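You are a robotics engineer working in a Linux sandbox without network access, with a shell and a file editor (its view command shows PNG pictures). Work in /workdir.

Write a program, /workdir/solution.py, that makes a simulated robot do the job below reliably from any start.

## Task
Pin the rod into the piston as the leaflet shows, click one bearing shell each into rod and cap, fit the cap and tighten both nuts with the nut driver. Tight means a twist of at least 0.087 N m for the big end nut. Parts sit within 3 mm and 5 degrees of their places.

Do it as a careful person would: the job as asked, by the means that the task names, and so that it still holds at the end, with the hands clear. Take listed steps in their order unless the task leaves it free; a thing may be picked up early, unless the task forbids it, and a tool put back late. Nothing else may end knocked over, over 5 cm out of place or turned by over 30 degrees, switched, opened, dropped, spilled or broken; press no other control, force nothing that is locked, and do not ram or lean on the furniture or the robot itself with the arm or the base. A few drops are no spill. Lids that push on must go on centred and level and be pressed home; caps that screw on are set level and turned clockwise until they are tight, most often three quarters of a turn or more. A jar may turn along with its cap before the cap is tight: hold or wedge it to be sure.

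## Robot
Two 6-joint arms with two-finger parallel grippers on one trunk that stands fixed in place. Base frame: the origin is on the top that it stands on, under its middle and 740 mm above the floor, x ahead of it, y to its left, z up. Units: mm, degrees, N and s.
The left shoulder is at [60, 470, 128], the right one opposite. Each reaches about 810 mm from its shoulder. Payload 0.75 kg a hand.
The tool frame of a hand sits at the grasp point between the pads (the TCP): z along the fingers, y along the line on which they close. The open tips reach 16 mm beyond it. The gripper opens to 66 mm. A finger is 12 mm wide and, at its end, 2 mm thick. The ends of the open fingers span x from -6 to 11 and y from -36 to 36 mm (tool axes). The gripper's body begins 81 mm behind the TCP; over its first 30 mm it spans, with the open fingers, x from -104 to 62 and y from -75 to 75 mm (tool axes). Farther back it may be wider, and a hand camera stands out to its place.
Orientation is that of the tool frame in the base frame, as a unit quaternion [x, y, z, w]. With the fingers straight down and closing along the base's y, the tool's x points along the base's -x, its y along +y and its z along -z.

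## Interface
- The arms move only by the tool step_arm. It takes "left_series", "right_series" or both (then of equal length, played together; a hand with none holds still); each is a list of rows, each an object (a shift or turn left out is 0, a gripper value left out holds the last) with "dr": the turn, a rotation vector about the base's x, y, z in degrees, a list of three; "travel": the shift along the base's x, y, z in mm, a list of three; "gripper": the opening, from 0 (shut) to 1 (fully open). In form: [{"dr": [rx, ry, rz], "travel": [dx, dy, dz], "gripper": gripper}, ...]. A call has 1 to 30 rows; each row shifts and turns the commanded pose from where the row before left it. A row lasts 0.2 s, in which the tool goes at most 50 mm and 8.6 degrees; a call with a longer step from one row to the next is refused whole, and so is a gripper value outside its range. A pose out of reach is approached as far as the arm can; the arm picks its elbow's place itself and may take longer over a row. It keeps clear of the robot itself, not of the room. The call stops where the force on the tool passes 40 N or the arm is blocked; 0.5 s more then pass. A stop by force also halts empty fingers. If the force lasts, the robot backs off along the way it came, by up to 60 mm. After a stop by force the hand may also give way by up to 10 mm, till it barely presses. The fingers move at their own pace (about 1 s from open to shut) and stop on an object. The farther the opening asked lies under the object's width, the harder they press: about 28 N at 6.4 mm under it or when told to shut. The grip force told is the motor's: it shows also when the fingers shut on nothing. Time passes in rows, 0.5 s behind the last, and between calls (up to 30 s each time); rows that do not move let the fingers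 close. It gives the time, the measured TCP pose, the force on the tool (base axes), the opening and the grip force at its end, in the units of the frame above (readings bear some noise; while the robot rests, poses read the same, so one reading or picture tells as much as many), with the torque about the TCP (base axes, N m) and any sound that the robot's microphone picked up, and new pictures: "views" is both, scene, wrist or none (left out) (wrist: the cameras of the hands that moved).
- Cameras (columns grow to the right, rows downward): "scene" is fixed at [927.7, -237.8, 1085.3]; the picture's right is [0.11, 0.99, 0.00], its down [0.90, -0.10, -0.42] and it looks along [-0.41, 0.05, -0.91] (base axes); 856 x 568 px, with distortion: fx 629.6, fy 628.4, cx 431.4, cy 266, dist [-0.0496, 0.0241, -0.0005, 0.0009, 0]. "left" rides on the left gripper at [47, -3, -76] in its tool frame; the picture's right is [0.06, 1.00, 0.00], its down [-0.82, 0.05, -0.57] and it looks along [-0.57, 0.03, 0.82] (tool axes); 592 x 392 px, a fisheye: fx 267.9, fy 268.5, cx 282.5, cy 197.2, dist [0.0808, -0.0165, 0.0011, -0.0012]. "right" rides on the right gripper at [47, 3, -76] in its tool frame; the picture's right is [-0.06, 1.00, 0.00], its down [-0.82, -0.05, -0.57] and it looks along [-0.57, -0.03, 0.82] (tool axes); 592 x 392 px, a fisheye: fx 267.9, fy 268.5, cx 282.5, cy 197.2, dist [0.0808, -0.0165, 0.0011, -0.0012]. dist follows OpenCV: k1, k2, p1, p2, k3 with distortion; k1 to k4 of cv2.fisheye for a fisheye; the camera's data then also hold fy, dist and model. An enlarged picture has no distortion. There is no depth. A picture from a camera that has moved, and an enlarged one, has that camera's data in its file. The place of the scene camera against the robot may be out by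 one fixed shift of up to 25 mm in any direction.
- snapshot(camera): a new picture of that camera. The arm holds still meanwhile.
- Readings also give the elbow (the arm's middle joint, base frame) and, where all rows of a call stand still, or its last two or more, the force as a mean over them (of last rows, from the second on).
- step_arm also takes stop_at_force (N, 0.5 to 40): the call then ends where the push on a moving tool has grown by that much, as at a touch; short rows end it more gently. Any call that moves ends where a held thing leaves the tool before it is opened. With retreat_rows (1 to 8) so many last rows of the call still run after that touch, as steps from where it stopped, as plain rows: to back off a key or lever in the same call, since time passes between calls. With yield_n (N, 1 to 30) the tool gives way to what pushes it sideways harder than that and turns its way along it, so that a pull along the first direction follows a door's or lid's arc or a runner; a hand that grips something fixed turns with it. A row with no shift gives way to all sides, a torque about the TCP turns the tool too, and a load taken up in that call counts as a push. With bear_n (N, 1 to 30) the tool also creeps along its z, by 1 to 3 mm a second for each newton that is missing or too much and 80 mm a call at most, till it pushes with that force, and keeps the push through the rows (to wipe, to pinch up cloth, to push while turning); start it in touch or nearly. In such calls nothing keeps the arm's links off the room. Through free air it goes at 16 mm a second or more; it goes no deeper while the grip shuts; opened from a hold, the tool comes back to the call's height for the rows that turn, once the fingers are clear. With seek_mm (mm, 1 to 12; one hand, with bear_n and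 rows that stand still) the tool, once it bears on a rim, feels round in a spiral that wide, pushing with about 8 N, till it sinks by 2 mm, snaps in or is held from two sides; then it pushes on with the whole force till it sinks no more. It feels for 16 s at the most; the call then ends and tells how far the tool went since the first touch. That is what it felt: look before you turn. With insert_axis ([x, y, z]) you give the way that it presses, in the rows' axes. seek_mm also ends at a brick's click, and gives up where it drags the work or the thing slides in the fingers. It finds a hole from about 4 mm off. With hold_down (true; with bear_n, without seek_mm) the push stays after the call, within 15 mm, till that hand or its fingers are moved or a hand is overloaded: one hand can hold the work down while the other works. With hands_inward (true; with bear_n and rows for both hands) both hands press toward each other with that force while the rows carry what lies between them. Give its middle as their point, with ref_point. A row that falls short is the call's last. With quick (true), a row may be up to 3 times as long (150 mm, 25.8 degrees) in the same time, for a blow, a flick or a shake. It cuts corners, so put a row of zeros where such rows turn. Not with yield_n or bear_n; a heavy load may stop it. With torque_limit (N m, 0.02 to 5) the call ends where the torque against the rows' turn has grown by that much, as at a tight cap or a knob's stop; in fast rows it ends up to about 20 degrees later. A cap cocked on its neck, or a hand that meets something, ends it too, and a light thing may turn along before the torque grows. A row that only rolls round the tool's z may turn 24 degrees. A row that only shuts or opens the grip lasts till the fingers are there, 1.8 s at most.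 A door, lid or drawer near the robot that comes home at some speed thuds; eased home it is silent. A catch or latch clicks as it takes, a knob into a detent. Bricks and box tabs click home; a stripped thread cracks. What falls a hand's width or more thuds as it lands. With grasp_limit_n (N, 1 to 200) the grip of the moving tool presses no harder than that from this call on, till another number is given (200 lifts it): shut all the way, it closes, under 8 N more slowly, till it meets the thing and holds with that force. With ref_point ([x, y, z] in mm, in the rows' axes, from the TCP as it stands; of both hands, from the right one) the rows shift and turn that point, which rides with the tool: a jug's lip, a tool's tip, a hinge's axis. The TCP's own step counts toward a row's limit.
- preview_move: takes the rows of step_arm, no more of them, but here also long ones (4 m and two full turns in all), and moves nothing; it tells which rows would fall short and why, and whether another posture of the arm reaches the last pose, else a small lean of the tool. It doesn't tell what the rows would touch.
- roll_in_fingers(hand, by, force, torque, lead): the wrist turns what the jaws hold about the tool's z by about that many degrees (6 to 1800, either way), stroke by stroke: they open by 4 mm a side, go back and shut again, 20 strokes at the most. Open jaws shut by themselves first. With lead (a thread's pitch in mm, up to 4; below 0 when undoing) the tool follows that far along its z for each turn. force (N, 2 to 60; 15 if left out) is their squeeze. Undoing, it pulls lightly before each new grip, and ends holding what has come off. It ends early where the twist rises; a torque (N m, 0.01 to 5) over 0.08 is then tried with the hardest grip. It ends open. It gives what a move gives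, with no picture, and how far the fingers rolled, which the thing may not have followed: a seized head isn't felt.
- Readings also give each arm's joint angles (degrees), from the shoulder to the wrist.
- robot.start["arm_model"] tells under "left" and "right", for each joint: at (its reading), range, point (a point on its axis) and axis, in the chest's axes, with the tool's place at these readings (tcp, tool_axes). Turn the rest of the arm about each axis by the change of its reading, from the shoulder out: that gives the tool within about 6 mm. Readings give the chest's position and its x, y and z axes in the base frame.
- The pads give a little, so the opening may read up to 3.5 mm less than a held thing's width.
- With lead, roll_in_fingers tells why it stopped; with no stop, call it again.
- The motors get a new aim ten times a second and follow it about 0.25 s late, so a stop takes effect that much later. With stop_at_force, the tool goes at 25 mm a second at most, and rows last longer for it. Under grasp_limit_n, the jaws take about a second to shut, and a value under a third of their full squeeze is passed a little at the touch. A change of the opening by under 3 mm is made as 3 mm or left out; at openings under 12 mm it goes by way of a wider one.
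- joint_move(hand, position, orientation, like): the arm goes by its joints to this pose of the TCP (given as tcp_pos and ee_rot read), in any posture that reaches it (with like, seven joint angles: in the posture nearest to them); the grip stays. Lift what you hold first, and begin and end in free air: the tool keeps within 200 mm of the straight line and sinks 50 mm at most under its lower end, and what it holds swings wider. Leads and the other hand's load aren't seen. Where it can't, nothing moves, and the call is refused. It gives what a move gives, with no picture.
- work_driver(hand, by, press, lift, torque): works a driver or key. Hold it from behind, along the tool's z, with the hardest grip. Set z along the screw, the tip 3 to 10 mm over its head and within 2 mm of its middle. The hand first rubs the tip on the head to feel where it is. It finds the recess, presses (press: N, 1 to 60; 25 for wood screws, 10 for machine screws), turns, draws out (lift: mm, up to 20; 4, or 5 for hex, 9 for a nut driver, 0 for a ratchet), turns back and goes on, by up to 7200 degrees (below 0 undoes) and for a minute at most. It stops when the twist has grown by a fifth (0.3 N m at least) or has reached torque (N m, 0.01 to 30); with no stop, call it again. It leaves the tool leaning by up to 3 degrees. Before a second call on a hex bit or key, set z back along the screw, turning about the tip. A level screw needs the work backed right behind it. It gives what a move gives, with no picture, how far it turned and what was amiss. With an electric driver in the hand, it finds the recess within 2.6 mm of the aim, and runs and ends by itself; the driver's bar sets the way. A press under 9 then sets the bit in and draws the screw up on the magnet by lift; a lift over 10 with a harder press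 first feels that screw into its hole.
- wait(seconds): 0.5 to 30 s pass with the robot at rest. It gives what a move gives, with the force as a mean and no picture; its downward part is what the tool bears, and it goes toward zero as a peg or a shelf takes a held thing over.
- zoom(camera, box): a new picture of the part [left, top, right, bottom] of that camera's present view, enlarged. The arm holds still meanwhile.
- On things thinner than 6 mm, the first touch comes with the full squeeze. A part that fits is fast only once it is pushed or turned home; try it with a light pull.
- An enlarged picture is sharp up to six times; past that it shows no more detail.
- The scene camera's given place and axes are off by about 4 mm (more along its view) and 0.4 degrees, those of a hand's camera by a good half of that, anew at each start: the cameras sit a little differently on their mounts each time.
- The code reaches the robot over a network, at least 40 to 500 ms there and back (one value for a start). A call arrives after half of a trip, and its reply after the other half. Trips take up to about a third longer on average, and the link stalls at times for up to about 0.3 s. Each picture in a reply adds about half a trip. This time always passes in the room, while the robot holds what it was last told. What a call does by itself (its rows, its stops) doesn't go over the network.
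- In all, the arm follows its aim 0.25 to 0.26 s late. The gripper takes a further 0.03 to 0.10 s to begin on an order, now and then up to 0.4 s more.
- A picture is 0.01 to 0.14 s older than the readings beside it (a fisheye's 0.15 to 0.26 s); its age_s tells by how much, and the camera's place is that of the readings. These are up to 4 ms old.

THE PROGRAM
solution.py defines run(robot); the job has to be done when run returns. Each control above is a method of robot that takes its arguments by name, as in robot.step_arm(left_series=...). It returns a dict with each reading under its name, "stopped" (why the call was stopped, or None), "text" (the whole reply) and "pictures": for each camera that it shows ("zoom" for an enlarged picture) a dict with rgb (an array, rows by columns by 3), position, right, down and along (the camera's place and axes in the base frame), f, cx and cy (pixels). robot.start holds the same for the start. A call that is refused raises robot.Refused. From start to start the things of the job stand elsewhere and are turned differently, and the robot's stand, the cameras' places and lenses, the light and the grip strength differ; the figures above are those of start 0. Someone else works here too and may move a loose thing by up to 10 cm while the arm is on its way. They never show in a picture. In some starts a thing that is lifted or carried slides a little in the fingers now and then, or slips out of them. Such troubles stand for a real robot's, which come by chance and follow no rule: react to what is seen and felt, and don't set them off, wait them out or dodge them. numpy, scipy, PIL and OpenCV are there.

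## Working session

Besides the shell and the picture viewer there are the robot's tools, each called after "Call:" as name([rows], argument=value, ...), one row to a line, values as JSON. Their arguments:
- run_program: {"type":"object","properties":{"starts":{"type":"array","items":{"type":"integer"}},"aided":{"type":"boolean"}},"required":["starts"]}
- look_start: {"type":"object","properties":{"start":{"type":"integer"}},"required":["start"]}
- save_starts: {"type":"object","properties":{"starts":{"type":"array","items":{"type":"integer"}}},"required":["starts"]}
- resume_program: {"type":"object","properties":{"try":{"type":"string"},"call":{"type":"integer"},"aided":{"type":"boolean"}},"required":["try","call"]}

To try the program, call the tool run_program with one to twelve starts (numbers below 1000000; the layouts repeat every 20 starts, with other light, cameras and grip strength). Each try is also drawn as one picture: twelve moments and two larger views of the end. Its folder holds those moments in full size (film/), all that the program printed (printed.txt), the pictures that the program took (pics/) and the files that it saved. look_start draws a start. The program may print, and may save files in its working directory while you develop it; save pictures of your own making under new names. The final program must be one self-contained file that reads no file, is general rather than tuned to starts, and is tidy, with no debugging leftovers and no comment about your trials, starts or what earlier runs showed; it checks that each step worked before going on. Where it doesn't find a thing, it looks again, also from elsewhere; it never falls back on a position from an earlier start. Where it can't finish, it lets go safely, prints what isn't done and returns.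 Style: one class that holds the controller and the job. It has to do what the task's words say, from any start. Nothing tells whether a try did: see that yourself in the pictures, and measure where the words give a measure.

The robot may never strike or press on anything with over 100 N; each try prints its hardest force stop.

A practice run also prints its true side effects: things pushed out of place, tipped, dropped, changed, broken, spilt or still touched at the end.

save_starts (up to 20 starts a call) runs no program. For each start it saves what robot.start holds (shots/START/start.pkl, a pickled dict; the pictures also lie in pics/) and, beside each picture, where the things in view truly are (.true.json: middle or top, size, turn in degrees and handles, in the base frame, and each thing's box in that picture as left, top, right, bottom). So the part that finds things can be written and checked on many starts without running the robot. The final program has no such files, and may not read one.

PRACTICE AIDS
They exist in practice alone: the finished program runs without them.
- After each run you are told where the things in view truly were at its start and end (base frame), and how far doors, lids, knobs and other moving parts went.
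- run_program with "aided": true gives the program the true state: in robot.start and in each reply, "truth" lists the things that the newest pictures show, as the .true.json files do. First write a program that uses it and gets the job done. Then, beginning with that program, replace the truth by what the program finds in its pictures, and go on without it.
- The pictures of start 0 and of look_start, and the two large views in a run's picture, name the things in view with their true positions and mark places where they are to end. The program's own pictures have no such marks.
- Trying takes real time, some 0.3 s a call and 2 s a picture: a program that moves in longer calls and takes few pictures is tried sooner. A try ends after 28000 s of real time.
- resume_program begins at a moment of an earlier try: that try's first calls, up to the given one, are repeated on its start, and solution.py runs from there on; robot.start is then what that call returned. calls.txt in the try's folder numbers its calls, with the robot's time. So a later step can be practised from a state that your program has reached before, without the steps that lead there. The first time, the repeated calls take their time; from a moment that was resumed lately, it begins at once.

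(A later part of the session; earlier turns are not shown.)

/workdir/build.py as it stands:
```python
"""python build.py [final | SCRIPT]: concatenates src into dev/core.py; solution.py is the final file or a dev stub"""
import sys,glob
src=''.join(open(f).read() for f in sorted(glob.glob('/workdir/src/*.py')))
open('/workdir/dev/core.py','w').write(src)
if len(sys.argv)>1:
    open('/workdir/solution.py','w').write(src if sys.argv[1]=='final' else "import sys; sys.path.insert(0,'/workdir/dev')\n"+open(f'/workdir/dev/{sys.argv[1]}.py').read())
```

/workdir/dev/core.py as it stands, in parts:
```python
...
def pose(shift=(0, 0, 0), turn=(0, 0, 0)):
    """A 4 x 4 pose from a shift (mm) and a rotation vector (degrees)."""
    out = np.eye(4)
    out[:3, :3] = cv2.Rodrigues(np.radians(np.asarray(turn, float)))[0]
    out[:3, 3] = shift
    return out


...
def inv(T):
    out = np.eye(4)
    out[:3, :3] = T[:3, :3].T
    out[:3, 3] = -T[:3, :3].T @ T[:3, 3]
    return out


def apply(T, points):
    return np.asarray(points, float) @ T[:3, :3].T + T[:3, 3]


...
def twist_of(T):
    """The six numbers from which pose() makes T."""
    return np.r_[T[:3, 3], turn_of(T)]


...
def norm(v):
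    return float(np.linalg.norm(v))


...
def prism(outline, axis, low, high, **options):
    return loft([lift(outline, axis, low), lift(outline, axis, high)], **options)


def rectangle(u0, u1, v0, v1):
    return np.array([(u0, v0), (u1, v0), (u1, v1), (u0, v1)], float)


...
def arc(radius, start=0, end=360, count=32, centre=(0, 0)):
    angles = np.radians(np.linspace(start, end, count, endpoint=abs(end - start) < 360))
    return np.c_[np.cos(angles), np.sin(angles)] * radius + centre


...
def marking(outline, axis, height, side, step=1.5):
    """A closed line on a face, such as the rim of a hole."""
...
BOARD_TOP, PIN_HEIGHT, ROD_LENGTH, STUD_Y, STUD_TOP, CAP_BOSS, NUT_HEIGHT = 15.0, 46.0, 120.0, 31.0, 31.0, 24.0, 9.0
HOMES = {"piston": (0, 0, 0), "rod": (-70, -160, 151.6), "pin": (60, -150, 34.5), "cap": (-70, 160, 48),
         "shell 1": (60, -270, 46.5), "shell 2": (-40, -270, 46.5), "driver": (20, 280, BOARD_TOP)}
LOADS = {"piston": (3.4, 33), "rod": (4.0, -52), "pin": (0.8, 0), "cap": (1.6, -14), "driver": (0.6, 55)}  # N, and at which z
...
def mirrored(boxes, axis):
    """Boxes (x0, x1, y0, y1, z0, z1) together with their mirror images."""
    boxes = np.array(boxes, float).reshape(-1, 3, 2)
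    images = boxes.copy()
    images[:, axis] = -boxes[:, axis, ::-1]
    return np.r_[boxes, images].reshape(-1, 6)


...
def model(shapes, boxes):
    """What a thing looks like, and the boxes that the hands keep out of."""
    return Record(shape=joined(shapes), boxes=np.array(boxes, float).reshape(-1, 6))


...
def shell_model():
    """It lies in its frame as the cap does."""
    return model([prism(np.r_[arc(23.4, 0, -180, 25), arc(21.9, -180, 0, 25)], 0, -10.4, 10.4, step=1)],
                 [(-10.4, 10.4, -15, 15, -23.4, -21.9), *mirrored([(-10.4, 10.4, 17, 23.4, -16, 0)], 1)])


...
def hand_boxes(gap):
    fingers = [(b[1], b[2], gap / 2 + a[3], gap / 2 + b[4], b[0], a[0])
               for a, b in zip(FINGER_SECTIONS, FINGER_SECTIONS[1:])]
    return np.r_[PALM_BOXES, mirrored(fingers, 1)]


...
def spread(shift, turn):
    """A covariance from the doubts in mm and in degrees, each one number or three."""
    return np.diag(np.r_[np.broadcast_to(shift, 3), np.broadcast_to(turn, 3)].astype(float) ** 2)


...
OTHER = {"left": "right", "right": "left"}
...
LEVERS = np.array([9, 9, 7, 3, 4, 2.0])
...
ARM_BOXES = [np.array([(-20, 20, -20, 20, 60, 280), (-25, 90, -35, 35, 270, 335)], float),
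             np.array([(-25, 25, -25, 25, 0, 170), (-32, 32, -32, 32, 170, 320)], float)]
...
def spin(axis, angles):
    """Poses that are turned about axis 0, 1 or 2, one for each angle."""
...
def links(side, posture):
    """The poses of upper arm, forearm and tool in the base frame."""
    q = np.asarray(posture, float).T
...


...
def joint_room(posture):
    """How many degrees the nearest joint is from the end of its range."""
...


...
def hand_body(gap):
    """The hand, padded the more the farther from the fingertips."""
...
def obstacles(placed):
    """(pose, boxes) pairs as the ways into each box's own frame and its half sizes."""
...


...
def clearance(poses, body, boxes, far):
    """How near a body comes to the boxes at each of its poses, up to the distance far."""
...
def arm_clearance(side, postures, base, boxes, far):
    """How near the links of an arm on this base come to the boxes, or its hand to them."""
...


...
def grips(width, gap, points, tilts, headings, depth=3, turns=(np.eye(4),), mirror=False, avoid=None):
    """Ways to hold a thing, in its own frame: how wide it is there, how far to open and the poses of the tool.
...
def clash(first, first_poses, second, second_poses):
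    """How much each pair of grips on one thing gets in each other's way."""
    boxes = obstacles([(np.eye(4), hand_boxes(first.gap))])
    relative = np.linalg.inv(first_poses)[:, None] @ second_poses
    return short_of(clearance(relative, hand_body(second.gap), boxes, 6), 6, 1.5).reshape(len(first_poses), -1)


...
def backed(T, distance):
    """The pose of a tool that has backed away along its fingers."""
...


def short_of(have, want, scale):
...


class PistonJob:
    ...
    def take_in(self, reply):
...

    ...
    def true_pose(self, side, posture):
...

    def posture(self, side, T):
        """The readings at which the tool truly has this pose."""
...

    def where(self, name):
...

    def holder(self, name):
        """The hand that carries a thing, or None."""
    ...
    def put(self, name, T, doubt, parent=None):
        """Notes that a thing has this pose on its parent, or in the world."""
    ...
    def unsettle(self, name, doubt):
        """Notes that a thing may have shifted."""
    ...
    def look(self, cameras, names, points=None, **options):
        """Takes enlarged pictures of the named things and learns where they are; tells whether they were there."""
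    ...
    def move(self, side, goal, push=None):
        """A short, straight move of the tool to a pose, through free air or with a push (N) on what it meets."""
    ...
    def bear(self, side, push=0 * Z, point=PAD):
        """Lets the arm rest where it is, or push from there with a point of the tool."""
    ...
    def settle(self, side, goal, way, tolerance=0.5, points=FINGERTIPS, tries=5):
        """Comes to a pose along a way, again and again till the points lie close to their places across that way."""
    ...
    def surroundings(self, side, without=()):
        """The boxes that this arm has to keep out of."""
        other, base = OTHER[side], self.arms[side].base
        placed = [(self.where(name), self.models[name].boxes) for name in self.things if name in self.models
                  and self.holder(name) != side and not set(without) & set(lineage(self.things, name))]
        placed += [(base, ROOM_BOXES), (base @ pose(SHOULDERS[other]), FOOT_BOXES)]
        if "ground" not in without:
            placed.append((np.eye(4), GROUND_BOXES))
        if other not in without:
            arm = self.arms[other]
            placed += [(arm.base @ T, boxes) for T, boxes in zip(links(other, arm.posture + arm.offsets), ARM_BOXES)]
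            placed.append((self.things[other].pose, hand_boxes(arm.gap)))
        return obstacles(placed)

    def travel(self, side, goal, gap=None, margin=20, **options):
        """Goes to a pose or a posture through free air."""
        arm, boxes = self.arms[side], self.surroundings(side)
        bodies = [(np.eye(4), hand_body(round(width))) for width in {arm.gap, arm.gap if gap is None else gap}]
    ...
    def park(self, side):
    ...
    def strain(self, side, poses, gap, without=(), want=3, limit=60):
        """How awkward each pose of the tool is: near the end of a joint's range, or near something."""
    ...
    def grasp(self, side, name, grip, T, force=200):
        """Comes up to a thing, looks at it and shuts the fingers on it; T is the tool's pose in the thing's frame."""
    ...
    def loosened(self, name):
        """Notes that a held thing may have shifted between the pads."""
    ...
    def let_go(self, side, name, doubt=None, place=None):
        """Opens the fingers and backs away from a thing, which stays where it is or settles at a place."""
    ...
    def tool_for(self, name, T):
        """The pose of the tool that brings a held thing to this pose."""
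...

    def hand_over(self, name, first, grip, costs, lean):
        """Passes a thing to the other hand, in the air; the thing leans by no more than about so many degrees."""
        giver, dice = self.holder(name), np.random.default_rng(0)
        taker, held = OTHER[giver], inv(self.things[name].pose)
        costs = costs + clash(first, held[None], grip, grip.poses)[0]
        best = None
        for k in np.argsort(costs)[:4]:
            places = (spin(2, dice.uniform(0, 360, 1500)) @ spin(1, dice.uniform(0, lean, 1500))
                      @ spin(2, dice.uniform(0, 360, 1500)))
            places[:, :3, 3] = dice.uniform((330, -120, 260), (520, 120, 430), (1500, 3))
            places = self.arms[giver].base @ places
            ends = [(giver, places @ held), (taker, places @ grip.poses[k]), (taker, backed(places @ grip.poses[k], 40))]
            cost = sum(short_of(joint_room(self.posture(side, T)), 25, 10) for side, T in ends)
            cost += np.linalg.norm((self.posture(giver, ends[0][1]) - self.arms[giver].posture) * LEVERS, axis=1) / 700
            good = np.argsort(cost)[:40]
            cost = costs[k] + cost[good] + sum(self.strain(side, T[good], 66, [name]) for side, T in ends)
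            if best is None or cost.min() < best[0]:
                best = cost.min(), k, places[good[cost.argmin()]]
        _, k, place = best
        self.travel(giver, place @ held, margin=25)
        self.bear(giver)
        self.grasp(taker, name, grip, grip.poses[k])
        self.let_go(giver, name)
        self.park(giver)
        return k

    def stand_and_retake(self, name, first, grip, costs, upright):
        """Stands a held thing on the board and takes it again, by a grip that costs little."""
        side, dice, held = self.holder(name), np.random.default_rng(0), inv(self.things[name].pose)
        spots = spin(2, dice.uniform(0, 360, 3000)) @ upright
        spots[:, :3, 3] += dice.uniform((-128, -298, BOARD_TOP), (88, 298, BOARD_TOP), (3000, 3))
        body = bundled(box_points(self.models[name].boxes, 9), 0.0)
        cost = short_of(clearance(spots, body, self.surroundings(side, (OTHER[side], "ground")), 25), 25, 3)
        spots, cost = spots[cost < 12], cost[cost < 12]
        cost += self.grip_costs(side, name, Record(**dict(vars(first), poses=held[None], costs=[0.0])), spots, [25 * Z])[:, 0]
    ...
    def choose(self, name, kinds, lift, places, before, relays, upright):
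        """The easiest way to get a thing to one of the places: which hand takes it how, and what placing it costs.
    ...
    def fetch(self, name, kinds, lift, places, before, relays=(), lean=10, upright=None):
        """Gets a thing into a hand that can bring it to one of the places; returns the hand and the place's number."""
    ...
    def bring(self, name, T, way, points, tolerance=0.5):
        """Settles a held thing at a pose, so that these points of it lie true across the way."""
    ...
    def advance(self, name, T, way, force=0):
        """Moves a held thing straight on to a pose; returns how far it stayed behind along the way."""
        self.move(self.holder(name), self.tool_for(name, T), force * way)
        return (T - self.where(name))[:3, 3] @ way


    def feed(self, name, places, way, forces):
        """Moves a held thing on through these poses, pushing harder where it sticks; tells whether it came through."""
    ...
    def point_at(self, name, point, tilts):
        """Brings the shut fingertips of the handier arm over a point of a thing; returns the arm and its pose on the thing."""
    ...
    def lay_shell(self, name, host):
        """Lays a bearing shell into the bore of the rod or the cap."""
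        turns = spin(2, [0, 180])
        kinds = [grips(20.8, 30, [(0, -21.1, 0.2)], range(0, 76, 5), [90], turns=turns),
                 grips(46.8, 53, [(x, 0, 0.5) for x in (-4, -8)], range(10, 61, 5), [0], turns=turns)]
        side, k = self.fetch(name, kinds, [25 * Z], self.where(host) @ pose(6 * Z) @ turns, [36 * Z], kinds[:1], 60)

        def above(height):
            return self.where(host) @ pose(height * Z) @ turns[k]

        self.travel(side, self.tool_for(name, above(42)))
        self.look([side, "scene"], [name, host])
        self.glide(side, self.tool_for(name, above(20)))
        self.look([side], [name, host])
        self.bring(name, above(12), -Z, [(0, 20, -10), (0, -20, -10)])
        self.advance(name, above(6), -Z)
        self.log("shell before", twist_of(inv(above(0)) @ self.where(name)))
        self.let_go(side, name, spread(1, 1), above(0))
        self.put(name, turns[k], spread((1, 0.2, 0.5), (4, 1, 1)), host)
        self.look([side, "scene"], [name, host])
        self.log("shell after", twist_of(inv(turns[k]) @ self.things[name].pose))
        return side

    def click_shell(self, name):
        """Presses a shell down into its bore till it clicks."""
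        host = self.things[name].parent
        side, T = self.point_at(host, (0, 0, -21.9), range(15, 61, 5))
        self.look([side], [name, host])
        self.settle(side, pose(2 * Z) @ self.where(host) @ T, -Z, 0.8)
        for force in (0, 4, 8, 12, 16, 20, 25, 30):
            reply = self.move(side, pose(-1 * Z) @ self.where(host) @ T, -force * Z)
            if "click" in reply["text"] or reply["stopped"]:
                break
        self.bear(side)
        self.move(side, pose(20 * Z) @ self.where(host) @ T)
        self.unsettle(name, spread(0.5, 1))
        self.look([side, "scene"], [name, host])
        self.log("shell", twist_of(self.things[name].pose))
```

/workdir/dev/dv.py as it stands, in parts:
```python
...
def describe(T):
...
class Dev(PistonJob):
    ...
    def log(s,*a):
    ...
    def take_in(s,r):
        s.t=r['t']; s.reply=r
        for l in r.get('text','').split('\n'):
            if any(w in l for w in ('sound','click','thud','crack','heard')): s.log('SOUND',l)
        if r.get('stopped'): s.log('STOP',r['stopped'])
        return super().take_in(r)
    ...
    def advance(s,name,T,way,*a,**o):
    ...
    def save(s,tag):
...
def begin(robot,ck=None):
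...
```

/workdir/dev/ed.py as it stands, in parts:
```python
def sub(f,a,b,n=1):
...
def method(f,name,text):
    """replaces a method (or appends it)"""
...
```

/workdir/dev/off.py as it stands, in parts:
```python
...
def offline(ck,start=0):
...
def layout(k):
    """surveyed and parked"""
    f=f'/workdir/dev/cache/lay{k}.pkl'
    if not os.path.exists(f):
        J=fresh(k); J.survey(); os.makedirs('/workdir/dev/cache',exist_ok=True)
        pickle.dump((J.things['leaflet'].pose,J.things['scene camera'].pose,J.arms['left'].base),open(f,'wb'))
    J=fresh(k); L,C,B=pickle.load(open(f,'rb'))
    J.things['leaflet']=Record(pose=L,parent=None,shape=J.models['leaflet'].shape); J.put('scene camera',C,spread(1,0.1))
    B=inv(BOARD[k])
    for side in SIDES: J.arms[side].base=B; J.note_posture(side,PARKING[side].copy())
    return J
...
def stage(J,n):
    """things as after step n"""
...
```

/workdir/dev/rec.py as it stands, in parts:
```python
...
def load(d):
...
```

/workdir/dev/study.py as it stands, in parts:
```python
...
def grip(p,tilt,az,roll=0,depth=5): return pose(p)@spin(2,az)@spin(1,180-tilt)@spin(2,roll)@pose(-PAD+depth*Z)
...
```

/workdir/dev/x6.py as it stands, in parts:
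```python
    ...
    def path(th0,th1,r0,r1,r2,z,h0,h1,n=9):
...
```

View /workdir/start0/pics/000_scene.png

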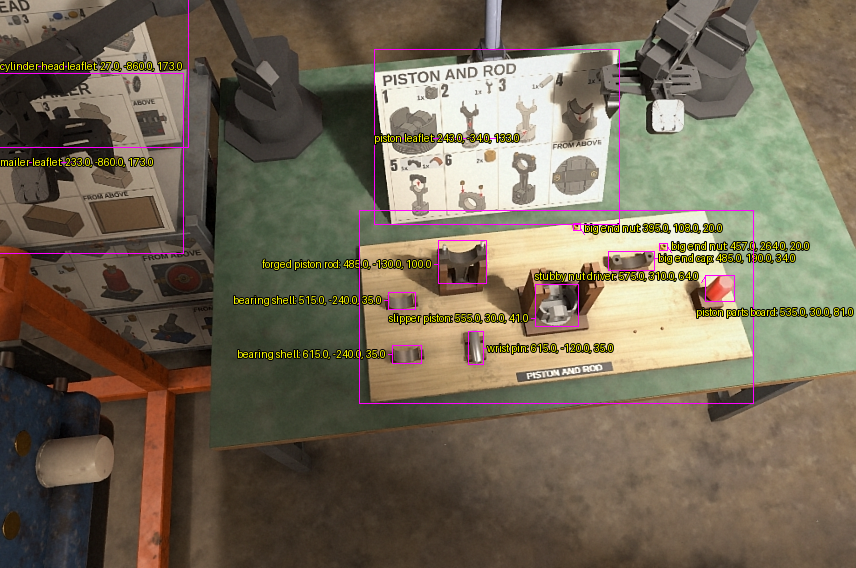

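```bash
cd /workdir/dev; python - <<'E'
from ed import *
sub('m','''    """It lies in its frame as the cap does."""
    return model([prism(np.r_[arc(23.4, 0, -180, 25), arc(21.9, -180, 0, 25)], 0, -10.4, 10.4, step=1)],
                 [(-10.4, 10.4, -15, 15, -23.4, -21.9), *mirrored([(-10.4, 10.4, 17, 23.4, -16, 0)], 1)])''',
'''    """It lies in its frame as the cap does."""
    return model([prism(np.r_[arc(23.5, 0, -180, 25), arc(SHELL_BORE, -180, 0, 25)], 0, -10.2, 10.2, step=1)]
                 + [marking(rectangle(-10.2, 10.2, s * SHELL_BORE, s * 22.3), 2, 0, 1, step=1) for s in (-1, 1)],
                 [(-10.2, 10.2, -15, 15, -23.5, -SHELL_BORE), *mirrored([(-10.2, 10.2, 17, 23.5, -16, 0)], 1)])''')
sub('m','''HOMES = {''','''SHELL_BORE = 21.2
HOMES = {''')
sub('m','"shell 1": (60, -270, 46.5), "shell 2": (-40, -270, 46.5)','"shell 1": (60, -270, 46.1), "shell 2": (-40, -270, 46.1)')
sub('e','''        if other not in without:
            arm = self.arms[other]
            placed += [(arm.base @ T, boxes) for T, boxes in zip(links(other, arm.posture + arm.offsets), ARM_BOXES)]
            placed.append((self.things[other].pose, hand_boxes(arm.gap)))
        return obstacles(placed)
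''','''        if other not in without:
            placed += self.arm_boxes(other, self.arms[other].posture)
        return obstacles(placed)

    def arm_boxes(self, side, posture):
        arm = self.arms[side]
        placed = [(arm.base @ T, boxes) for T, boxes in zip(links(side, posture + arm.offsets), ARM_BOXES)]
        return placed + [(self.true_pose(side, posture), hand_boxes(arm.gap))]
''')
method('f','hand_over','''
    def hand_over(self, name, first, grip, costs, lean):
        """Passes a thing to the other hand, in the air; the thing leans by no more than about so many degrees."""
        giver, dice = self.holder(name), np.random.default_rng(0)
        taker, held = OTHER[giver], inv(self.things[name].pose)
        costs = costs + clash(first, held[None], grip, grip.poses)[0]
        choices = []
        for k in np.argsort(costs)[:6]:
            places = (spin(2, dice.uniform(0, 360, 2000)) @ spin(1, dice.uniform(0, lean, 2000))
                      @ spin(2, dice.uniform(0, 360, 2000)))
            places[:, :3, 3] = dice.uniform((330, -120, 260), (520, 120, 430), (2000, 3))
            places = self.arms[giver].base @ places
            ends = [(giver, places @ held), (taker, places @ grip.poses[k]), (taker, backed(places @ grip.poses[k], 40))]
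            postures = np.array([self.posture(side, T) for side, T in ends])
            cost = short_of(joint_room(postures), 25, 10).sum(0)
            cost += np.linalg.norm((postures[0] - self.arms[giver].posture) * LEVERS, axis=1) / 700
            good = np.argsort(cost)[:40]
            cost = costs[k] + cost[good] + sum(self.strain(side, T[good], 66, [name]) for side, T in ends)
            choices += [(c + self.crowding(taker, *postures[:, n]), k, places[n]) for c, n in sorted(zip(cost, good))[:10]]
        _, k, place = min(choices, key=lambda choice: choice[0])
        self.travel(giver, place @ held, margin=25)
        self.bear(giver)
        self.grasp(taker, name, grip, grip.poses[k])
        self.let_go(giver, name)
        self.park(giver)
        return k

    def crowding(self, side, others, *postures):
        """How near an arm in these postures comes to the other arm in its posture, the two hands apart."""
        arm, boxes = self.arms[side], self.arm_boxes(OTHER[side], others)
        room = np.minimum(arm_clearance(side, np.array(postures) + arm.offsets, arm.base, obstacles(boxes), 40),
                          clearance(self.true_pose(side, np.array(postures)), hand_body(66), obstacles(boxes[:2]), 40))
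        return short_of(room, 40, 10).sum()
''')
sub('f','''        boxes = obstacles([(np.eye(4), hand_boxes(first.gap))])''' if 0 else '''        return (T - self.where(name))[:3, 3] @ way


    def feed''','''        return (T - self.where(name))[:3, 3] @ way

    def feed''')
sub('g','grips(20.8, 30, [(0, -21.1, 0.2)]','grips(20.4, 30, [(0, -21.1, 0.2)]')
sub('g','grips(46.8, 53,','grips(47, 53,')
method('g','click_shell','''
    def click_shell(self, name):
        """Presses a shell down into its bore till it clicks; tells whether it did."""
        host = self.things[name].parent
        side, T = self.point_at(host, (0, 0, -SHELL_BORE), range(15, 61, 5))
        self.look([side], [host])
        self.settle(side, pose(3 * Z) @ self.where(host) @ T, -Z, 0.8)
        for force in (0, 8, 14, 19, 24, 29):
            reply = self.move(side, pose(-1 * Z) @ self.where(host) @ T, -force * Z)
            if reply.get("heard") or reply["stopped"]:
                break
        self.bear(side)
        self.move(side, pose(20 * Z) @ self.where(host) @ T)
        self.unsettle(name, spread(0.5, 1))
        self.look([side, "scene"], [name, host])
        self.log("shell", twist_of(self.things[name].pose))
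        return "snap" in reply.get("heard", "")
''')
sub('dv',"s.log('SOUND',l)","s.log('SOUND',l,repr(r.get('heard')))")
E
cd ..; python build.py; cat > /tmp/d12.py <<'E'
import sys; sys.path.insert(0,'/workdir/dev')
from off import *
C=load('/workdir/runs/046_start0'); R={n:r for n,_,_,r,_ in C}
print(repr(R[280].get('heard')))
J=offline('/workdir/runs/046_start0/ck_shell.pkl'); J.overlays=False
J.take_in(R[309])
turns = spin(2, [0, 180])
g=grips(20.4, 30, [(0, -21.1, 0.2)], range(0, 76, 5), [90], turns=turns)
plan=J.choose('shell 1',[g],[25*Z],J.where('cap')@pose(6*Z)@turns,[36*Z],[g],None)
T=plan.first.poses[plan.number]
J.put('shell 1',inv(T),spread(1,1),'right')
costs=plan.placing.min(0)+clash(g,T[None],g,g.poses)[0]
for k in np.argsort(costs)[:6]:
    P=J.where('shell 1')@g.poses[k]
    for TT in (P,backed(P,40)):
        q=J.posture('left',TT); B=J.surroundings('left')
        print(k,round(costs[k],1),describe(g.poses[k]),joint_room(q).round(),arm_clearance('left',q+J.arms['left'].offsets,J.arms['left'].base,B,60),clearance(TT[None],hand_body(30),B,60),clearance(TT[None],hand_body(66),B,60), J.crowding('left',J.arms['right'].posture,q))
print(J.arms['left'].gap)
E
python /tmp/d12.py
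```

```text
'snap'
choose shell 1 [('rp', 5.4), ('rd', 5783.0), ('ld', 22807.2)] 20.4 20.4 tilt 35 head 90 x [-0.    0.82  0.57] at [  60. -301.   56.] 0.3s
41 0.0 tilt 20 head -90 x [-0.   -0.94  0.34] at [ 0. 29. 11.] 32.0 [27.92] [4.8] [6.84] 0.07508529026541508
41 0.0 tilt 20 head -90 x [-0.   -0.94  0.34] at [ 0. 29. 11.] 31.0 [34.76] [-1.14] [-1.14] 0.27444356477070875
43 0.0 tilt 25 head -90 x [-0.   -0.91  0.42] at [ 0. 30. 11.] 36.0 [18.66] [2.47] [2.47] 0.0
43 0.0 tilt 25 head -90 x [-0.   -0.91  0.42] at [ 0. 30. 11.] 36.0 [31.16] [3.9] [3.9] 0.018058178457577012
47 0.0 tilt 35 head -90 x [-0.   -0.82  0.57] at [ 0. 31.  9.] 36.0 [-0.64] [2.44] [2.44] 0.0
47 0.0 tilt 35 head -90 x [-0.   -0.82  0.57] at [ 0. 31.  9.] 41.0 [6.89] [-1.36] [-1.36] 0.0
45 0.0 tilt 30 head -90 x [-0.   -0.87  0.5 ] at [ 0. 31. 10.] 40.0 [9.15] [-0.16] [-0.16] 0.0
45 0.0 tilt 30 head -90 x [-0.   -0.87  0.5 ] at [ 0. 31. 10.] 41.0 [19.3] [-4.48] [-4.48] 0.0
42 0.4 tilt 25 head -90 x [ 0.    0.91 -0.42] at [ 0. 24. 13.] 46.0 [22.] [4.8] [8.29] 0.0
42 0.4 tilt 25 head -90 x [ 0.    0.91 -0.42] at [ 0. 24. 13.] 49.0 [34.63] [17.99] [17.99] 0.0
44 0.5 tilt 30 head -90 x [ 0.    0.87 -0.5 ] at [ 0. 25. 13.] 41.0 [12.57] [4.8] [9.93] 0.0
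44 0.5 tilt 30 head -90 x [ 0.    0.87 -0.5 ] at [ 0. 25. 13.] 46.0 [22.92] [10.46] [10.46] 0.0
0.0
```

```bash
cd /workdir/dev; python - <<'E'
from ed import *
sub('e','''    """How much each pair of grips on one thing gets in each other's way."""
    boxes = obstacles([(np.eye(4), hand_boxes(first.gap))])
    relative = np.linalg.inv(first_poses)[:, None] @ second_poses
    return short_of(clearance(relative, hand_body(second.gap), boxes, 6), 6, 1.5).reshape(len(first_poses), -1)
''','''    """How much each pair of grips on one thing gets in each other's way, also while one hand comes or goes."""
    boxes, cost = obstacles([(np.eye(4), hand_boxes(first.gap))]), 0
    for leaving, coming, want in ((0, 0, 6), (0, 40, 10), (35, 0, 10)):
        relative = np.linalg.inv(backed(first_poses, leaving))[:, None] @ backed(second_poses, coming)
        cost += short_of(clearance(relative, hand_body(second.gap), boxes, want), want, want / 4)
    return cost.reshape(len(first_poses), -1)
''')
E
cd ..; cat > dev/x3.py <<'E'
from dv import *
import traceback,re
def run(robot):
    J=begin(robot,f'/workdir/runs/046_start0/ck_shell.pkl')
    try:
        J.unsettle('shell 1',spread(0.2,(6,0,0))); J.lay_shell('shell 1','cap'); J.save('laid'); J.log(J.click_shell('shell 1')); J.save('shells')
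    except Exception: J.log(traceback.format_exc()[-700:])
E
python build.py x3
```

```text
(no output)
```

Call:
resume_program(try="046_start0", call=286)

```text
start 0: the program ran to its end; ended at 558 s after 67 calls; force stops 0; side effects: none; picture: runs/047_start0/film.png
truly, at the start (base frame, mm): forged piston rod middle [485.0, -130.0, 100.0], turned 90.0 degrees; wrist pin middle [615.0, -120.0, 35.0], turned 90.0 degrees; big end cap middle [485.0, 190.0, 34.0], turned 90.0 degrees; bearing shell middle [615.0, -240.0, 35.0], turned 90.0 degrees; bearing shell middle [515.0, -240.0, 35.0], turned 90.0 degrees; big end nut middle [395.0, 108.0, 20.0], turned 117.0 degrees; big end nut middle [457.0, 264.0, 20.0], turned -54.0 degrees; mailer leaflet middle [233.0, -860.0, 173.0], turned 90.0 degrees; piston leaflet middle [243.0, -34.0, 133.0], turned 90.0 degrees; stubby nut driver middle [575.0, 310.0, 64.0], turned 90.0 degrees; piston parts board middle [535.0, 30.0, 81.0], turned 90.0 degrees; slipper piston middle [555.0, 30.0, 41.0], turned 90.0 degrees; cylinder head leaflet middle [27.0, -860.0, 173.0], turned 90.0 degrees
truly, at the end (base frame, mm): forged piston rod middle [556.0, 30.0, 113.0], turned 90.0 degrees; big end cap middle [485.0, 190.0, 34.0], turned 90.0 degrees; bearing shell middle [485.0, 190.0, 36.0], turned 90.0 degrees; bearing shell middle [556.0, 30.0, 154.0], turned 90.0 degrees; big end nut middle [395.0, 108.0, 20.0], turned 117.0 degrees; big end nut middle [457.0, 264.0, 20.0], turned -54.0 degrees; stubby nut driver middle [575.0, 310.0, 64.0], turned 90.0 degrees; slipper piston middle [556.0, 30.0, 41.0], turned -90.0 degrees; piston parts board middle [535.0, 30.0, 81.0], turned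 90.0 degrees; piston leaflet middle [243.0, -34.0, 133.0], turned 90.0 degrees
checkpoint laid call 340 t 536
checkpoint shells call 352 t 557
```

```bash
cd /workdir; cut -c1-200 runs/047_start0/log.txt; ls runs/047_start0/*.jpg
```

```text
[286 t440] choose shell 1 [('rp', 5.4), ('rp', 47.2), ('rd', 5787.0)] 20.4 20.4 tilt 35 head 90 x [-0.    0.82  0.57] at [  60. -301.   56.] 1.1s
[288 t450] travel left tilt 10 head -42 x [-0.84  0.51 -0.17] at [-253.  323.  337.] 0.1s
[289 t456] travel right tilt 35 head 90 x [0.   0.82 0.57] at [  59. -324.   89.] 0.0s
[290 t456] look right ok board:0.96/27 shell 1:0.70/183 0.5s
[290 t456]       shell 1 [ 0.16 -0.07  0.11 -6.8  -0.14  0.01]
[292 t459] look right ok board:0.79/19 shell 1:0.70/188 0.3s
[294 t462] settle right 0.64 in 2
[300 t469] settle right 0.78 in 5
[301 t470] fingers right 0 -> 19.6 force 27.8
[305 t474] look right ok board:0.83/5 shell 1:0.88/238 0.1s
[305 t474]       shell 1 [ 0.03 -0.6   1.58 -2.06 -0.48 -0.22]
[307 t487] travel right tilt 71 head 23 x [0.01 0.64 0.77] at [-186.   -3.  296.] 0.1s
[309 t493] travel left tilt 34 head -45 x [-0.78 -0.62 -0.08] at [-172.   58.  357.] 0.0s
[310 t493] look left ok board:0.87/618 shell 1:0.70/179 0.6s
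[312 t495] look left ok board:0.86/605 shell 1:0.73/184 0.4s
[314 t499] settle left 0.53 in 2
[316 t501] settle left 0.32 in 1
[317 t502] fingers left 0 -> 19.6 force 28.0
[319 t505] fingers right 30 -> 30.4 force 0.1
[322 t516] travel right tilt 8 head 30 x [-0.88 -0.45 -0.14] at [-248. -387.  335.] 0.0s
[323 t516] look left ok board:0.85/587 shell 1:0.84/213 0.2s
[323 t516]       shell 1 [ 0.01  0.83 -0.27  2.89  0.14  0.51]
[324 t521] travel left tilt 28 head -90 x [-0.01 -0.88  0.47] at [-70. 191.  98.] 0.0s
[326 t521] look left scene ok board:0.89/458 shell 1:0.74/350 cap:0.89/304 0.9s
[326 t521]       left [-0.13  0.17  0.72 -0.22 -0.06 -0.12]
[329 t525] look left ok board:0.67/50 shell 1:0.88/221 cap:0.76/85 0.2s
[334 t532] settle left 0.39 in 5
[335 t533] advance shell 1 to [-69.99 159.95  53.89] short 1.0 off [ 0.04 -0.21  0.96 -0.07 -0.11 -0.03]
[335 t533] shell before [ 0.04 -0.21  6.96 -0.07 -0.11 -0.03]
[337 t535] fingers left 30 -> 30.4 force 0.0
[340 t536] look left scene ok board:0.86/529 shell 1:0.78/357 cap:0.84/427 0.2s
[340 t536]       shell 1 [-0.4  -0.22  0.5   1.07  0.73 -0.22]
[340 t536] shell after [-0.4  -0.22  0.5   1.07  0.73 -0.22]
[340 t536] checkpoint laid
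[342 t548] travel left tilt 15 head 1 x [ 0.97 -0.    0.25] at [-73. 161.  67.] 0.2s
[343 t548] look left ok board:0.95/79 cap:0.90/253 0.1s
[344 t550] settle left 0.41 in 1
[346 t552]    push [-0. -0. -8.] miss [ 1.16 -0.53  1.86] at [-64.26 159.45  29.5 ] F [ 0.8 -0.1 15.3]
[347 t553]    push [ -0.  -0. -14.] miss [ 1.09 -0.57  1.76] at [-64.34 159.41  29.4 ] F [ 1.5 -1.4 18.6]
[348 t554] SOUND heard: snap 'snap'
[348 t554]    push [ -0.  -0. -19.] miss [0.32 0.16 0.81] at [-65.1  160.14  28.45] F [-3.9  4.1 19.3]
[352 t557] look left scene ok board:0.92/519 shell 1:0.79/274 cap:0.85/414 0.1s
[352 t557]       shell 1 [ 0.35  0.14 -0.06 -1.19 -0.89  0.01]
[352 t557] shell [-0.05 -0.07  0.44 -0.11 -0.28 -0.21]
[352 t557] True
[352 t557] checkpoint shells
runs/047_start0/look_0290_right.jpg
runs/047_start0/look_0292_right.jpg
runs/047_start0/look_0305_right.jpg
runs/047_start0/look_0310_left.jpg
runs/047_start0/look_0312_left.jpg
runs/047_start0/look_0323_left.jpg
runs/047_start0/look_0326_left.jpg
runs/047_start0/look_0326_scene.jpg
runs/047_start0/look_0329_left.jpg
runs/047_start0/look_0340_left.jpg
runs/047_start0/look_0340_scene.jpg
runs/047_start0/look_0343_left.jpg
runs/047_start0/look_0352_left.jpg
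runs/047_start0/look_0352_scene.jpg
```

```bash
cd /workdir; cat > /tmp/d13.py <<'E'
import sys; sys.path.insert(0,'/workdir/dev')
from off import *
for k in range(20):
    J=stage(layout(k),5)
    turns = spin(2, [0, 180])
    boss = grips(20, 30, [(0, -28.5, -12)], range(0, 181, 5), [90], turns=turns, avoid=J.models['cap'].boxes)
    seats = J.where("rod") @ spin(0,180) @ turns
    print(k,end=' ')
    p=J.choose('cap',[boss],[30*Z],pose(5*Z)@seats,[30*Z],[boss],None)
    i,j=np.unravel_index(p.placing.argmin(),p.placing.shape); print('      place',describe(seats[i]@boss.poses[j]),p.placing.min().round(1))
E
python /tmp/d13.py
```

```text
0 choose cap [('lp', 5.5), ('ld', 211.9), ('rp', 8059.0)] 20 20 tilt 0 head -90 x [ 0.  1. -0.] at [-70. 185.  49.] 0.4s
      place tilt 80 head 90 x [-0.    0.17  0.98] at [  0. -42. 177.] 0.5
1 choose cap [('lp', 5.5), ('ld', 211.9), ('rp', 8059.0)] 20 20 tilt 0 head -90 x [ 0.  1. -0.] at [-70. 185.  49.] 0.4s
      place tilt 80 head 90 x [-0.    0.17  0.98] at [  0. -42. 177.] 0.5
2 choose cap [('lp', 5.5), ('ld', 211.9), ('rp', 8059.0)] 20 20 tilt 0 head -90 x [ 0.  1. -0.] at [-70. 185.  49.] 0.3s
      place tilt 80 head 90 x [-0.    0.17  0.98] at [  0. -42. 177.] 0.5
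3 choose cap [('lp', 5.5), ('ld', 211.9), ('rp', 8059.0)] 20 20 tilt 0 head -90 x [ 0.  1. -0.] at [-70. 185.  49.] 0.3s
      place tilt 80 head 90 x [-0.    0.17  0.98] at [  0. -42. 177.] 0.5
4 choose cap [('lp', 5.5), ('ld', 211.9), ('rp', 8059.0)] 20 20 tilt 0 head -90 x [ 0.  1. -0.] at [-70. 185.  49.] 0.3s
      place tilt 80 head 90 x [-0.    0.17  0.98] at [  0. -42. 177.] 0.5
5 choose cap [('lp', 5.0), ('ld', 177.2), ('rp', 271.9)] 20 20 tilt 0 head -90 x [ 0.  1. -0.] at [-70. 185.  49.] 0.4s
      place tilt 75 head 90 x [-0.    0.26  0.97] at [  0. -42. 178.] 0.0
6 choose cap [('lp', 5.5), ('ld', 211.9), ('rp', 8059.0)] 20 20 tilt 0 head -90 x [ 0.  1. -0.] at [-70. 185.  49.] 0.3s
      place tilt 80 head 90 x [-0.    0.17  0.98] at [  0. -42. 177.] 0.5
7 choose cap [('lp', 5.5), ('ld', 211.9), ('rp', 8059.0)] 20 20 tilt 0 head -90 x [ 0.  1. -0.] at [-70. 185.  49.] 0.3s
      place tilt 80 head 90 x [-0.    0.17  0.98] at [  0. -42. 177.] 0.5
8 choose cap [('lp', 5.5), ('ld', 211.9), ('rp', 8059.0)] 20 20 tilt 0 head -90 x [ 0.  1. -0.] at [-70. 185.  49.] 0.3s
      place tilt 80 head 90 x [-0.    0.17  0.98] at [  0. -42. 177.] 0.5
9 choose cap [('lp', 5.1), ('rp', 119.1), ('rd', 124.2)] 20 20 tilt 10 head -90 x [-0.   -0.98  0.17] at [-70. 194.  48.] 0.4s
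      place tilt 70 head 90 x [-0.    0.34  0.94] at [  0. -42. 179.] 0.1
10 choose cap [('lp', 5.0), ('rd', 207.0), ('rp', 210.9)] 20 20 tilt 25 head -90 x [-0.   -0.91  0.42] at [-70. 197.  46.] 0.4s
      place tilt 65 head 90 x [-0.    0.42  0.91] at [  0. -42. 181.] 0.0
11 choose cap [('lp', 5.0), ('ld', 125.6), ('rp', 161.2)] 20 20 tilt 5 head -90 x [-0.   -1.    0.09] at [-70. 193.  49.] 0.4s
      place tilt 85 head 90 x [-0.    0.09  1.  ] at [  0. -42. 176.] 0.0
12 choose cap [('lp', 5.5), ('ld', 211.9), ('rp', 8059.0)] 20 20 tilt 0 head -90 x [ 0.  1. -0.] at [-70. 185.  49.] 0.3s
      place tilt 80 head 90 x [-0.    0.17  0.98] at [  0. -42. 177.] 0.5
13 choose cap [('lp', 5.5), ('ld', 211.9), ('rp', 8059.0)] 20 20 tilt 0 head -90 x [ 0.  1. -0.] at [-70. 185.  49.] 0.3s
      place tilt 80 head 90 x [-0.    0.17  0.98] at [  0. -42. 177.] 0.5
14 choose cap [('lp', 5.5), ('ld', 211.9), ('rp', 8059.0)] 20 20 tilt 0 head -90 x [ 0.  1. -0.] at [-70. 185.  49.] 0.4s
      place tilt 80 head 90 x [-0.    0.17  0.98] at [  0. -42. 177.] 0.5
15 choose cap [('lp', 5.0), ('ld', 177.2), ('rp', 271.9)] 20 20 tilt 0 head -90 x [ 0.  1. -0.] at [-70. 185.  49.] 0.3s
      place tilt 75 head 90 x [-0.    0.26  0.97] at [  0. -42. 178.] 0.0
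16 choose cap [('rp', 5.1), ('lp', 33.3), ('ld', 144.4)] 20 20 tilt 15 head 90 x [-0.    0.97  0.26] at [-70. 125.  48.] 0.3s
      place tilt 80 head -90 x [ 0.   -0.17  0.98] at [ -0.  42. 177.] 0.1
17 choose cap [('lp', 5.5), ('ld', 211.9), ('rp', 8059.0)] 20 20 tilt 0 head -90 x [ 0.  1. -0.] at [-70. 185.  49.] 0.3s
      place tilt 80 head 90 x [-0.    0.17  0.98] at [  0. -42. 177.] 0.5
18 choose cap [('lp', 5.5), ('ld', 211.9), ('rp', 8059.0)] 20 20 tilt 0 head -90 x [ 0.  1. -0.] at [-70. 185.  49.] 0.3s
      place tilt 80 head 90 x [-0.    0.17  0.98] at [  0. -42. 177.] 0.5
19 choose cap [('lp', 5.5), ('ld', 211.9), ('rp', 8059.0)] 20 20 tilt 0 head -90 x [ 0.  1. -0.] at [-70. 185.  49.] 0.3s
      place tilt 80 head 90 x [-0.    0.17  0.98] at [  0. -42. 177.] 0.5
```

```bash
cd /workdir/dev; python - <<'E'
from ed import *
method('g','fit_cap','''
    def fit_cap(self):
        """Turns the cap over and lowers it over the studs."""
        turns, holes = spin(2, [0, 180]), [(0, STUD_Y, 0), (0, -STUD_Y, 0)]
        boss = grips(20, 30, [(0, -28.5, -12)], range(0, 141, 5), [90], turns=turns, avoid=self.models["cap"].boxes)
        seats = spin(0, 180) @ turns
        side, k = self.fetch("cap", [boss], [30 * Z], self.where("rod") @ pose(5 * Z) @ seats, [35 * Z], [boss], 180)

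        def above(height):
            return self.where("rod") @ pose(height * Z) @ seats[k]

        def heights():
            return apply(inv(self.where("rod")) @ self.where("cap"), holes)[:, 2]

        self.travel(side, self.tool_for("cap", above(STUD_TOP + 18)))
        for _ in range(5):
            self.look([side, "scene"], ["cap", "rod"])
            self.move(side, self.tool_for("cap", above(STUD_TOP + 8)))
            self.look([side], ["cap", "rod"])
            self.bring("cap", above(STUD_TOP + 2), -Z, holes, 0.45)
            self.advance("cap", above(STUD_TOP - 5), -Z)
            self.loosened("cap")
            self.look([side], ["cap", "rod"])
            self.log("heights", heights())
            if heights().max() < STUD_TOP - 2.5:
                break
            self.advance("cap", above(STUD_TOP + 8), Z)
            self.loosened("cap")
        for height in (20, 14, 8, 1):
            self.advance("cap", above(height), -Z)
        self.let_go(side, "cap", spread(0.5, 0.4), above(0))
        self.put("cap", seats[k], spread((0.3, 0.3, 2), (1, 0.5, 0.5)), "rod")
        self.look([side, "scene"], ["cap", "rod"])
        self.log("heights", heights(), twist_of(self.where("rod")))
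''')
E
cd ..; cat > dev/x3.py <<'E'
from dv import *
import traceback,re
def run(robot):
    J=begin(robot,f'/workdir/runs/047_start0/ck_shells.pkl')
    try:
        J.fit_cap(); J.save('cap')
    except Exception: J.log(traceback.format_exc()[-700:])
E
python build.py x3
```

```text
(no output)
```

Call:
resume_program(try="047_start0", call=352)

```text
start 0: the program ran to its end; ended at 630 s after 43 calls; force stops 0; side effects: none; picture: runs/048_start0/film.png
truly, at the start (base frame, mm): forged piston rod middle [485.0, -130.0, 100.0], turned 90.0 degrees; wrist pin middle [615.0, -120.0, 35.0], turned 90.0 degrees; big end cap middle [485.0, 190.0, 34.0], turned 90.0 degrees; bearing shell middle [615.0, -240.0, 35.0], turned 90.0 degrees; bearing shell middle [515.0, -240.0, 35.0], turned 90.0 degrees; big end nut middle [395.0, 108.0, 20.0], turned 117.0 degrees; big end nut middle [457.0, 264.0, 20.0], turned -54.0 degrees; mailer leaflet middle [233.0, -860.0, 173.0], turned 90.0 degrees; piston leaflet middle [243.0, -34.0, 133.0], turned 90.0 degrees; stubby nut driver middle [575.0, 310.0, 64.0], turned 90.0 degrees; piston parts board middle [535.0, 30.0, 81.0], turned 90.0 degrees; slipper piston middle [555.0, 30.0, 41.0], turned 90.0 degrees; cylinder head leaflet middle [27.0, -860.0, 173.0], turned 90.0 degrees
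truly, at the end (base frame, mm): forged piston rod middle [556.0, 30.0, 113.0], turned 90.0 degrees; wrist pin middle [556.0, 30.0, 46.0], turned 90.0 degrees; big end cap middle [556.0, 31.0, 180.0], turned 90.0 degrees; bearing shell middle [556.0, 31.0, 177.0], turned 90.0 degrees; bearing shell middle [556.0, 31.0, 154.0], turned 90.0 degrees; big end nut middle [395.0, 108.0, 20.0], turned 117.0 degrees; big end nut middle [457.0, 264.0, 20.0], turned -54.0 degrees; slipper piston middle [556.0, 30.0, 41.0], turned -90.0 degrees; piston parts board middle [535.0, 30.0, 81.0], turned 90.0 degrees; piston leaflet middle [243.0, -34.0, 133.0], turned 90.0 degrees; stubby nut driver middle [575.0, 310.0, 64.0], turned 90.0 degrees
checkpoint cap call 395 t 629
```

```bash
cd /workdir; cut -c1-200 runs/048_start0/log.txt; ls runs/048_start0/*.jpg
```

```text
[352 t557] choose cap [('lp', 5.3), ('ld', 179.5), ('rp', 3985.7)] 20 20 tilt 0 head 98 x [0.01 1.   0.  ] at [-70. 185.  49.] 0.4s
[353 t562] travel left tilt 0 head 103 x [0.01 1.   0.  ] at [-70. 185.  89.] 0.2s
[354 t562] look left ok cap:0.79/179 board:0.54/66 0.1s
[354 t562]       left [ 0.04 -0.62  0.18 -0.01 -0.09 -0.03]
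[356 t564] look left ok cap:0.77/189 board:0.51/63 0.1s
[357 t566] settle left 0.36 in 1
[358 t567] fingers left 0 -> 19.8 force 27.5
[362 t571] look left ok cap:0.74/182 board:0.84/101 0.5s
[363 t578] travel left tilt 102 head -23 x [0.33 0.91 0.25] at [-167.  -49.  378.] 0.1s
[366 t588] travel right tilt 102 head 80 x [ 0.95 -0.22  0.25] at [-183. -151.  353.] 0.0s
[367 t588] look right ok cap:0.70/244 0.5s
[369 t590] look right ok cap:0.70/244 0.5s
[370 t592] settle right 0.56 in 1
[371 t594] fingers right 0 -> 19.8 force 28.3
[373 t596] fingers left 30 -> 29.8 force 0.1
[375 t604] travel left tilt 10 head -41 x [-0.85  0.51 -0.16] at [-252.  324.  338.] 0.1s
[376 t604] look right ok cap:0.74/257 0.5s
[377 t610] travel right tilt 81 head 90 x [-0.    0.16  0.99] at [  1. -43. 226.] 0.1s
[379 t610] look right scene FAIL rod:0.57/243 cap:0.84/600 board:0.91/1053 1.0s
[379 t610] look right scene ok rod:0.93/413 cap:0.84/605 board:0.92/1054 0.2s
[379 t610]       rod [ 0.05  1.46  0.28 -0.72  0.12 -0.01]
[381 t614] look right ok rod:0.95/117 cap:0.75/232 board:0.85/343 0.4s
[384 t618] settle right 0.45 in 3
[385 t620] advance cap to [  1.31   0.43 191.6 ] short 0.2 off [-0.17  0.04 -0.24 -0.16 -0.23  0.03]
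[386 t620] look right ok rod:0.91/105 cap:0.76/236 board:0.96/308 0.1s
[386 t620] heights [26.38 26.12]
[387 t622] advance cap to [  1.33   0.37 185.62] short 1.3 off [ 0.57 -0.11 -1.33 -0.23  0.16  0.05]
[388 t623] advance cap to [  1.32   0.34 179.62] short -0.6 off [-0.25  0.27  0.57 -0.16  0.08 -0.01]
[389 t624] advance cap to [  1.31   0.31 173.62] short 0.1 off [ 0.04 -0.26 -0.13 -0.08  0.01  0.11]
[390 t625] advance cap to [  1.31   0.28 166.62] short 2.4 off [ 0.61  0.03 -2.39 -0.29 -0.17  0.17]
[392 t628] fingers right 30 -> 29.8 force 0.1
[395 t629] look right scene ok rod:0.90/340 cap:0.84/566 board:0.93/1395 0.3s
[395 t629]       cap [ 0.66  0.13 -0.04  0.17  0.07 -0.05]
[395 t629] heights [-0.05  0.13] [  1.24   0.5  165.49  -0.37   0.08   0.01]
[395 t629] checkpoint cap
runs/048_start0/look_0354_left.jpg
runs/048_start0/look_0356_left.jpg
runs/048_start0/look_0362_left.jpg
runs/048_start0/look_0367_right.jpg
runs/048_start0/look_0369_right.jpg
runs/048_start0/look_0376_right.jpg
runs/048_start0/look_0379_right.jpg
runs/048_start0/look_0379_scene.jpg
runs/048_start0/look_0381_right.jpg
runs/048_start0/look_0386_right.jpg
runs/048_start0/look_0395_right.jpg
runs/048_start0/look_0395_scene.jpg
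```

```bash
cd /workdir; python mont.py pics/m.png 1 0 runs/048_start0/look_0395_right.jpg runs/048_start0/look_0395_scene.jpg; python - <<'E'
import sys; sys.path.insert(0,'/workdir/dev')
from off import *
J=offline('/workdir/runs/048_start0/ck_cap.pkl')
for n in NUTS+('driver',): print(n,twist_of(J.where(n)))
E
```

```text
nut 1 [-100.5  236.    15.     0.     0.     0. ]
nut 2 [-162.    78.5   15.     0.     0.     0. ]
driver [ 20. 280.  15.   0.   0.   0.]
```

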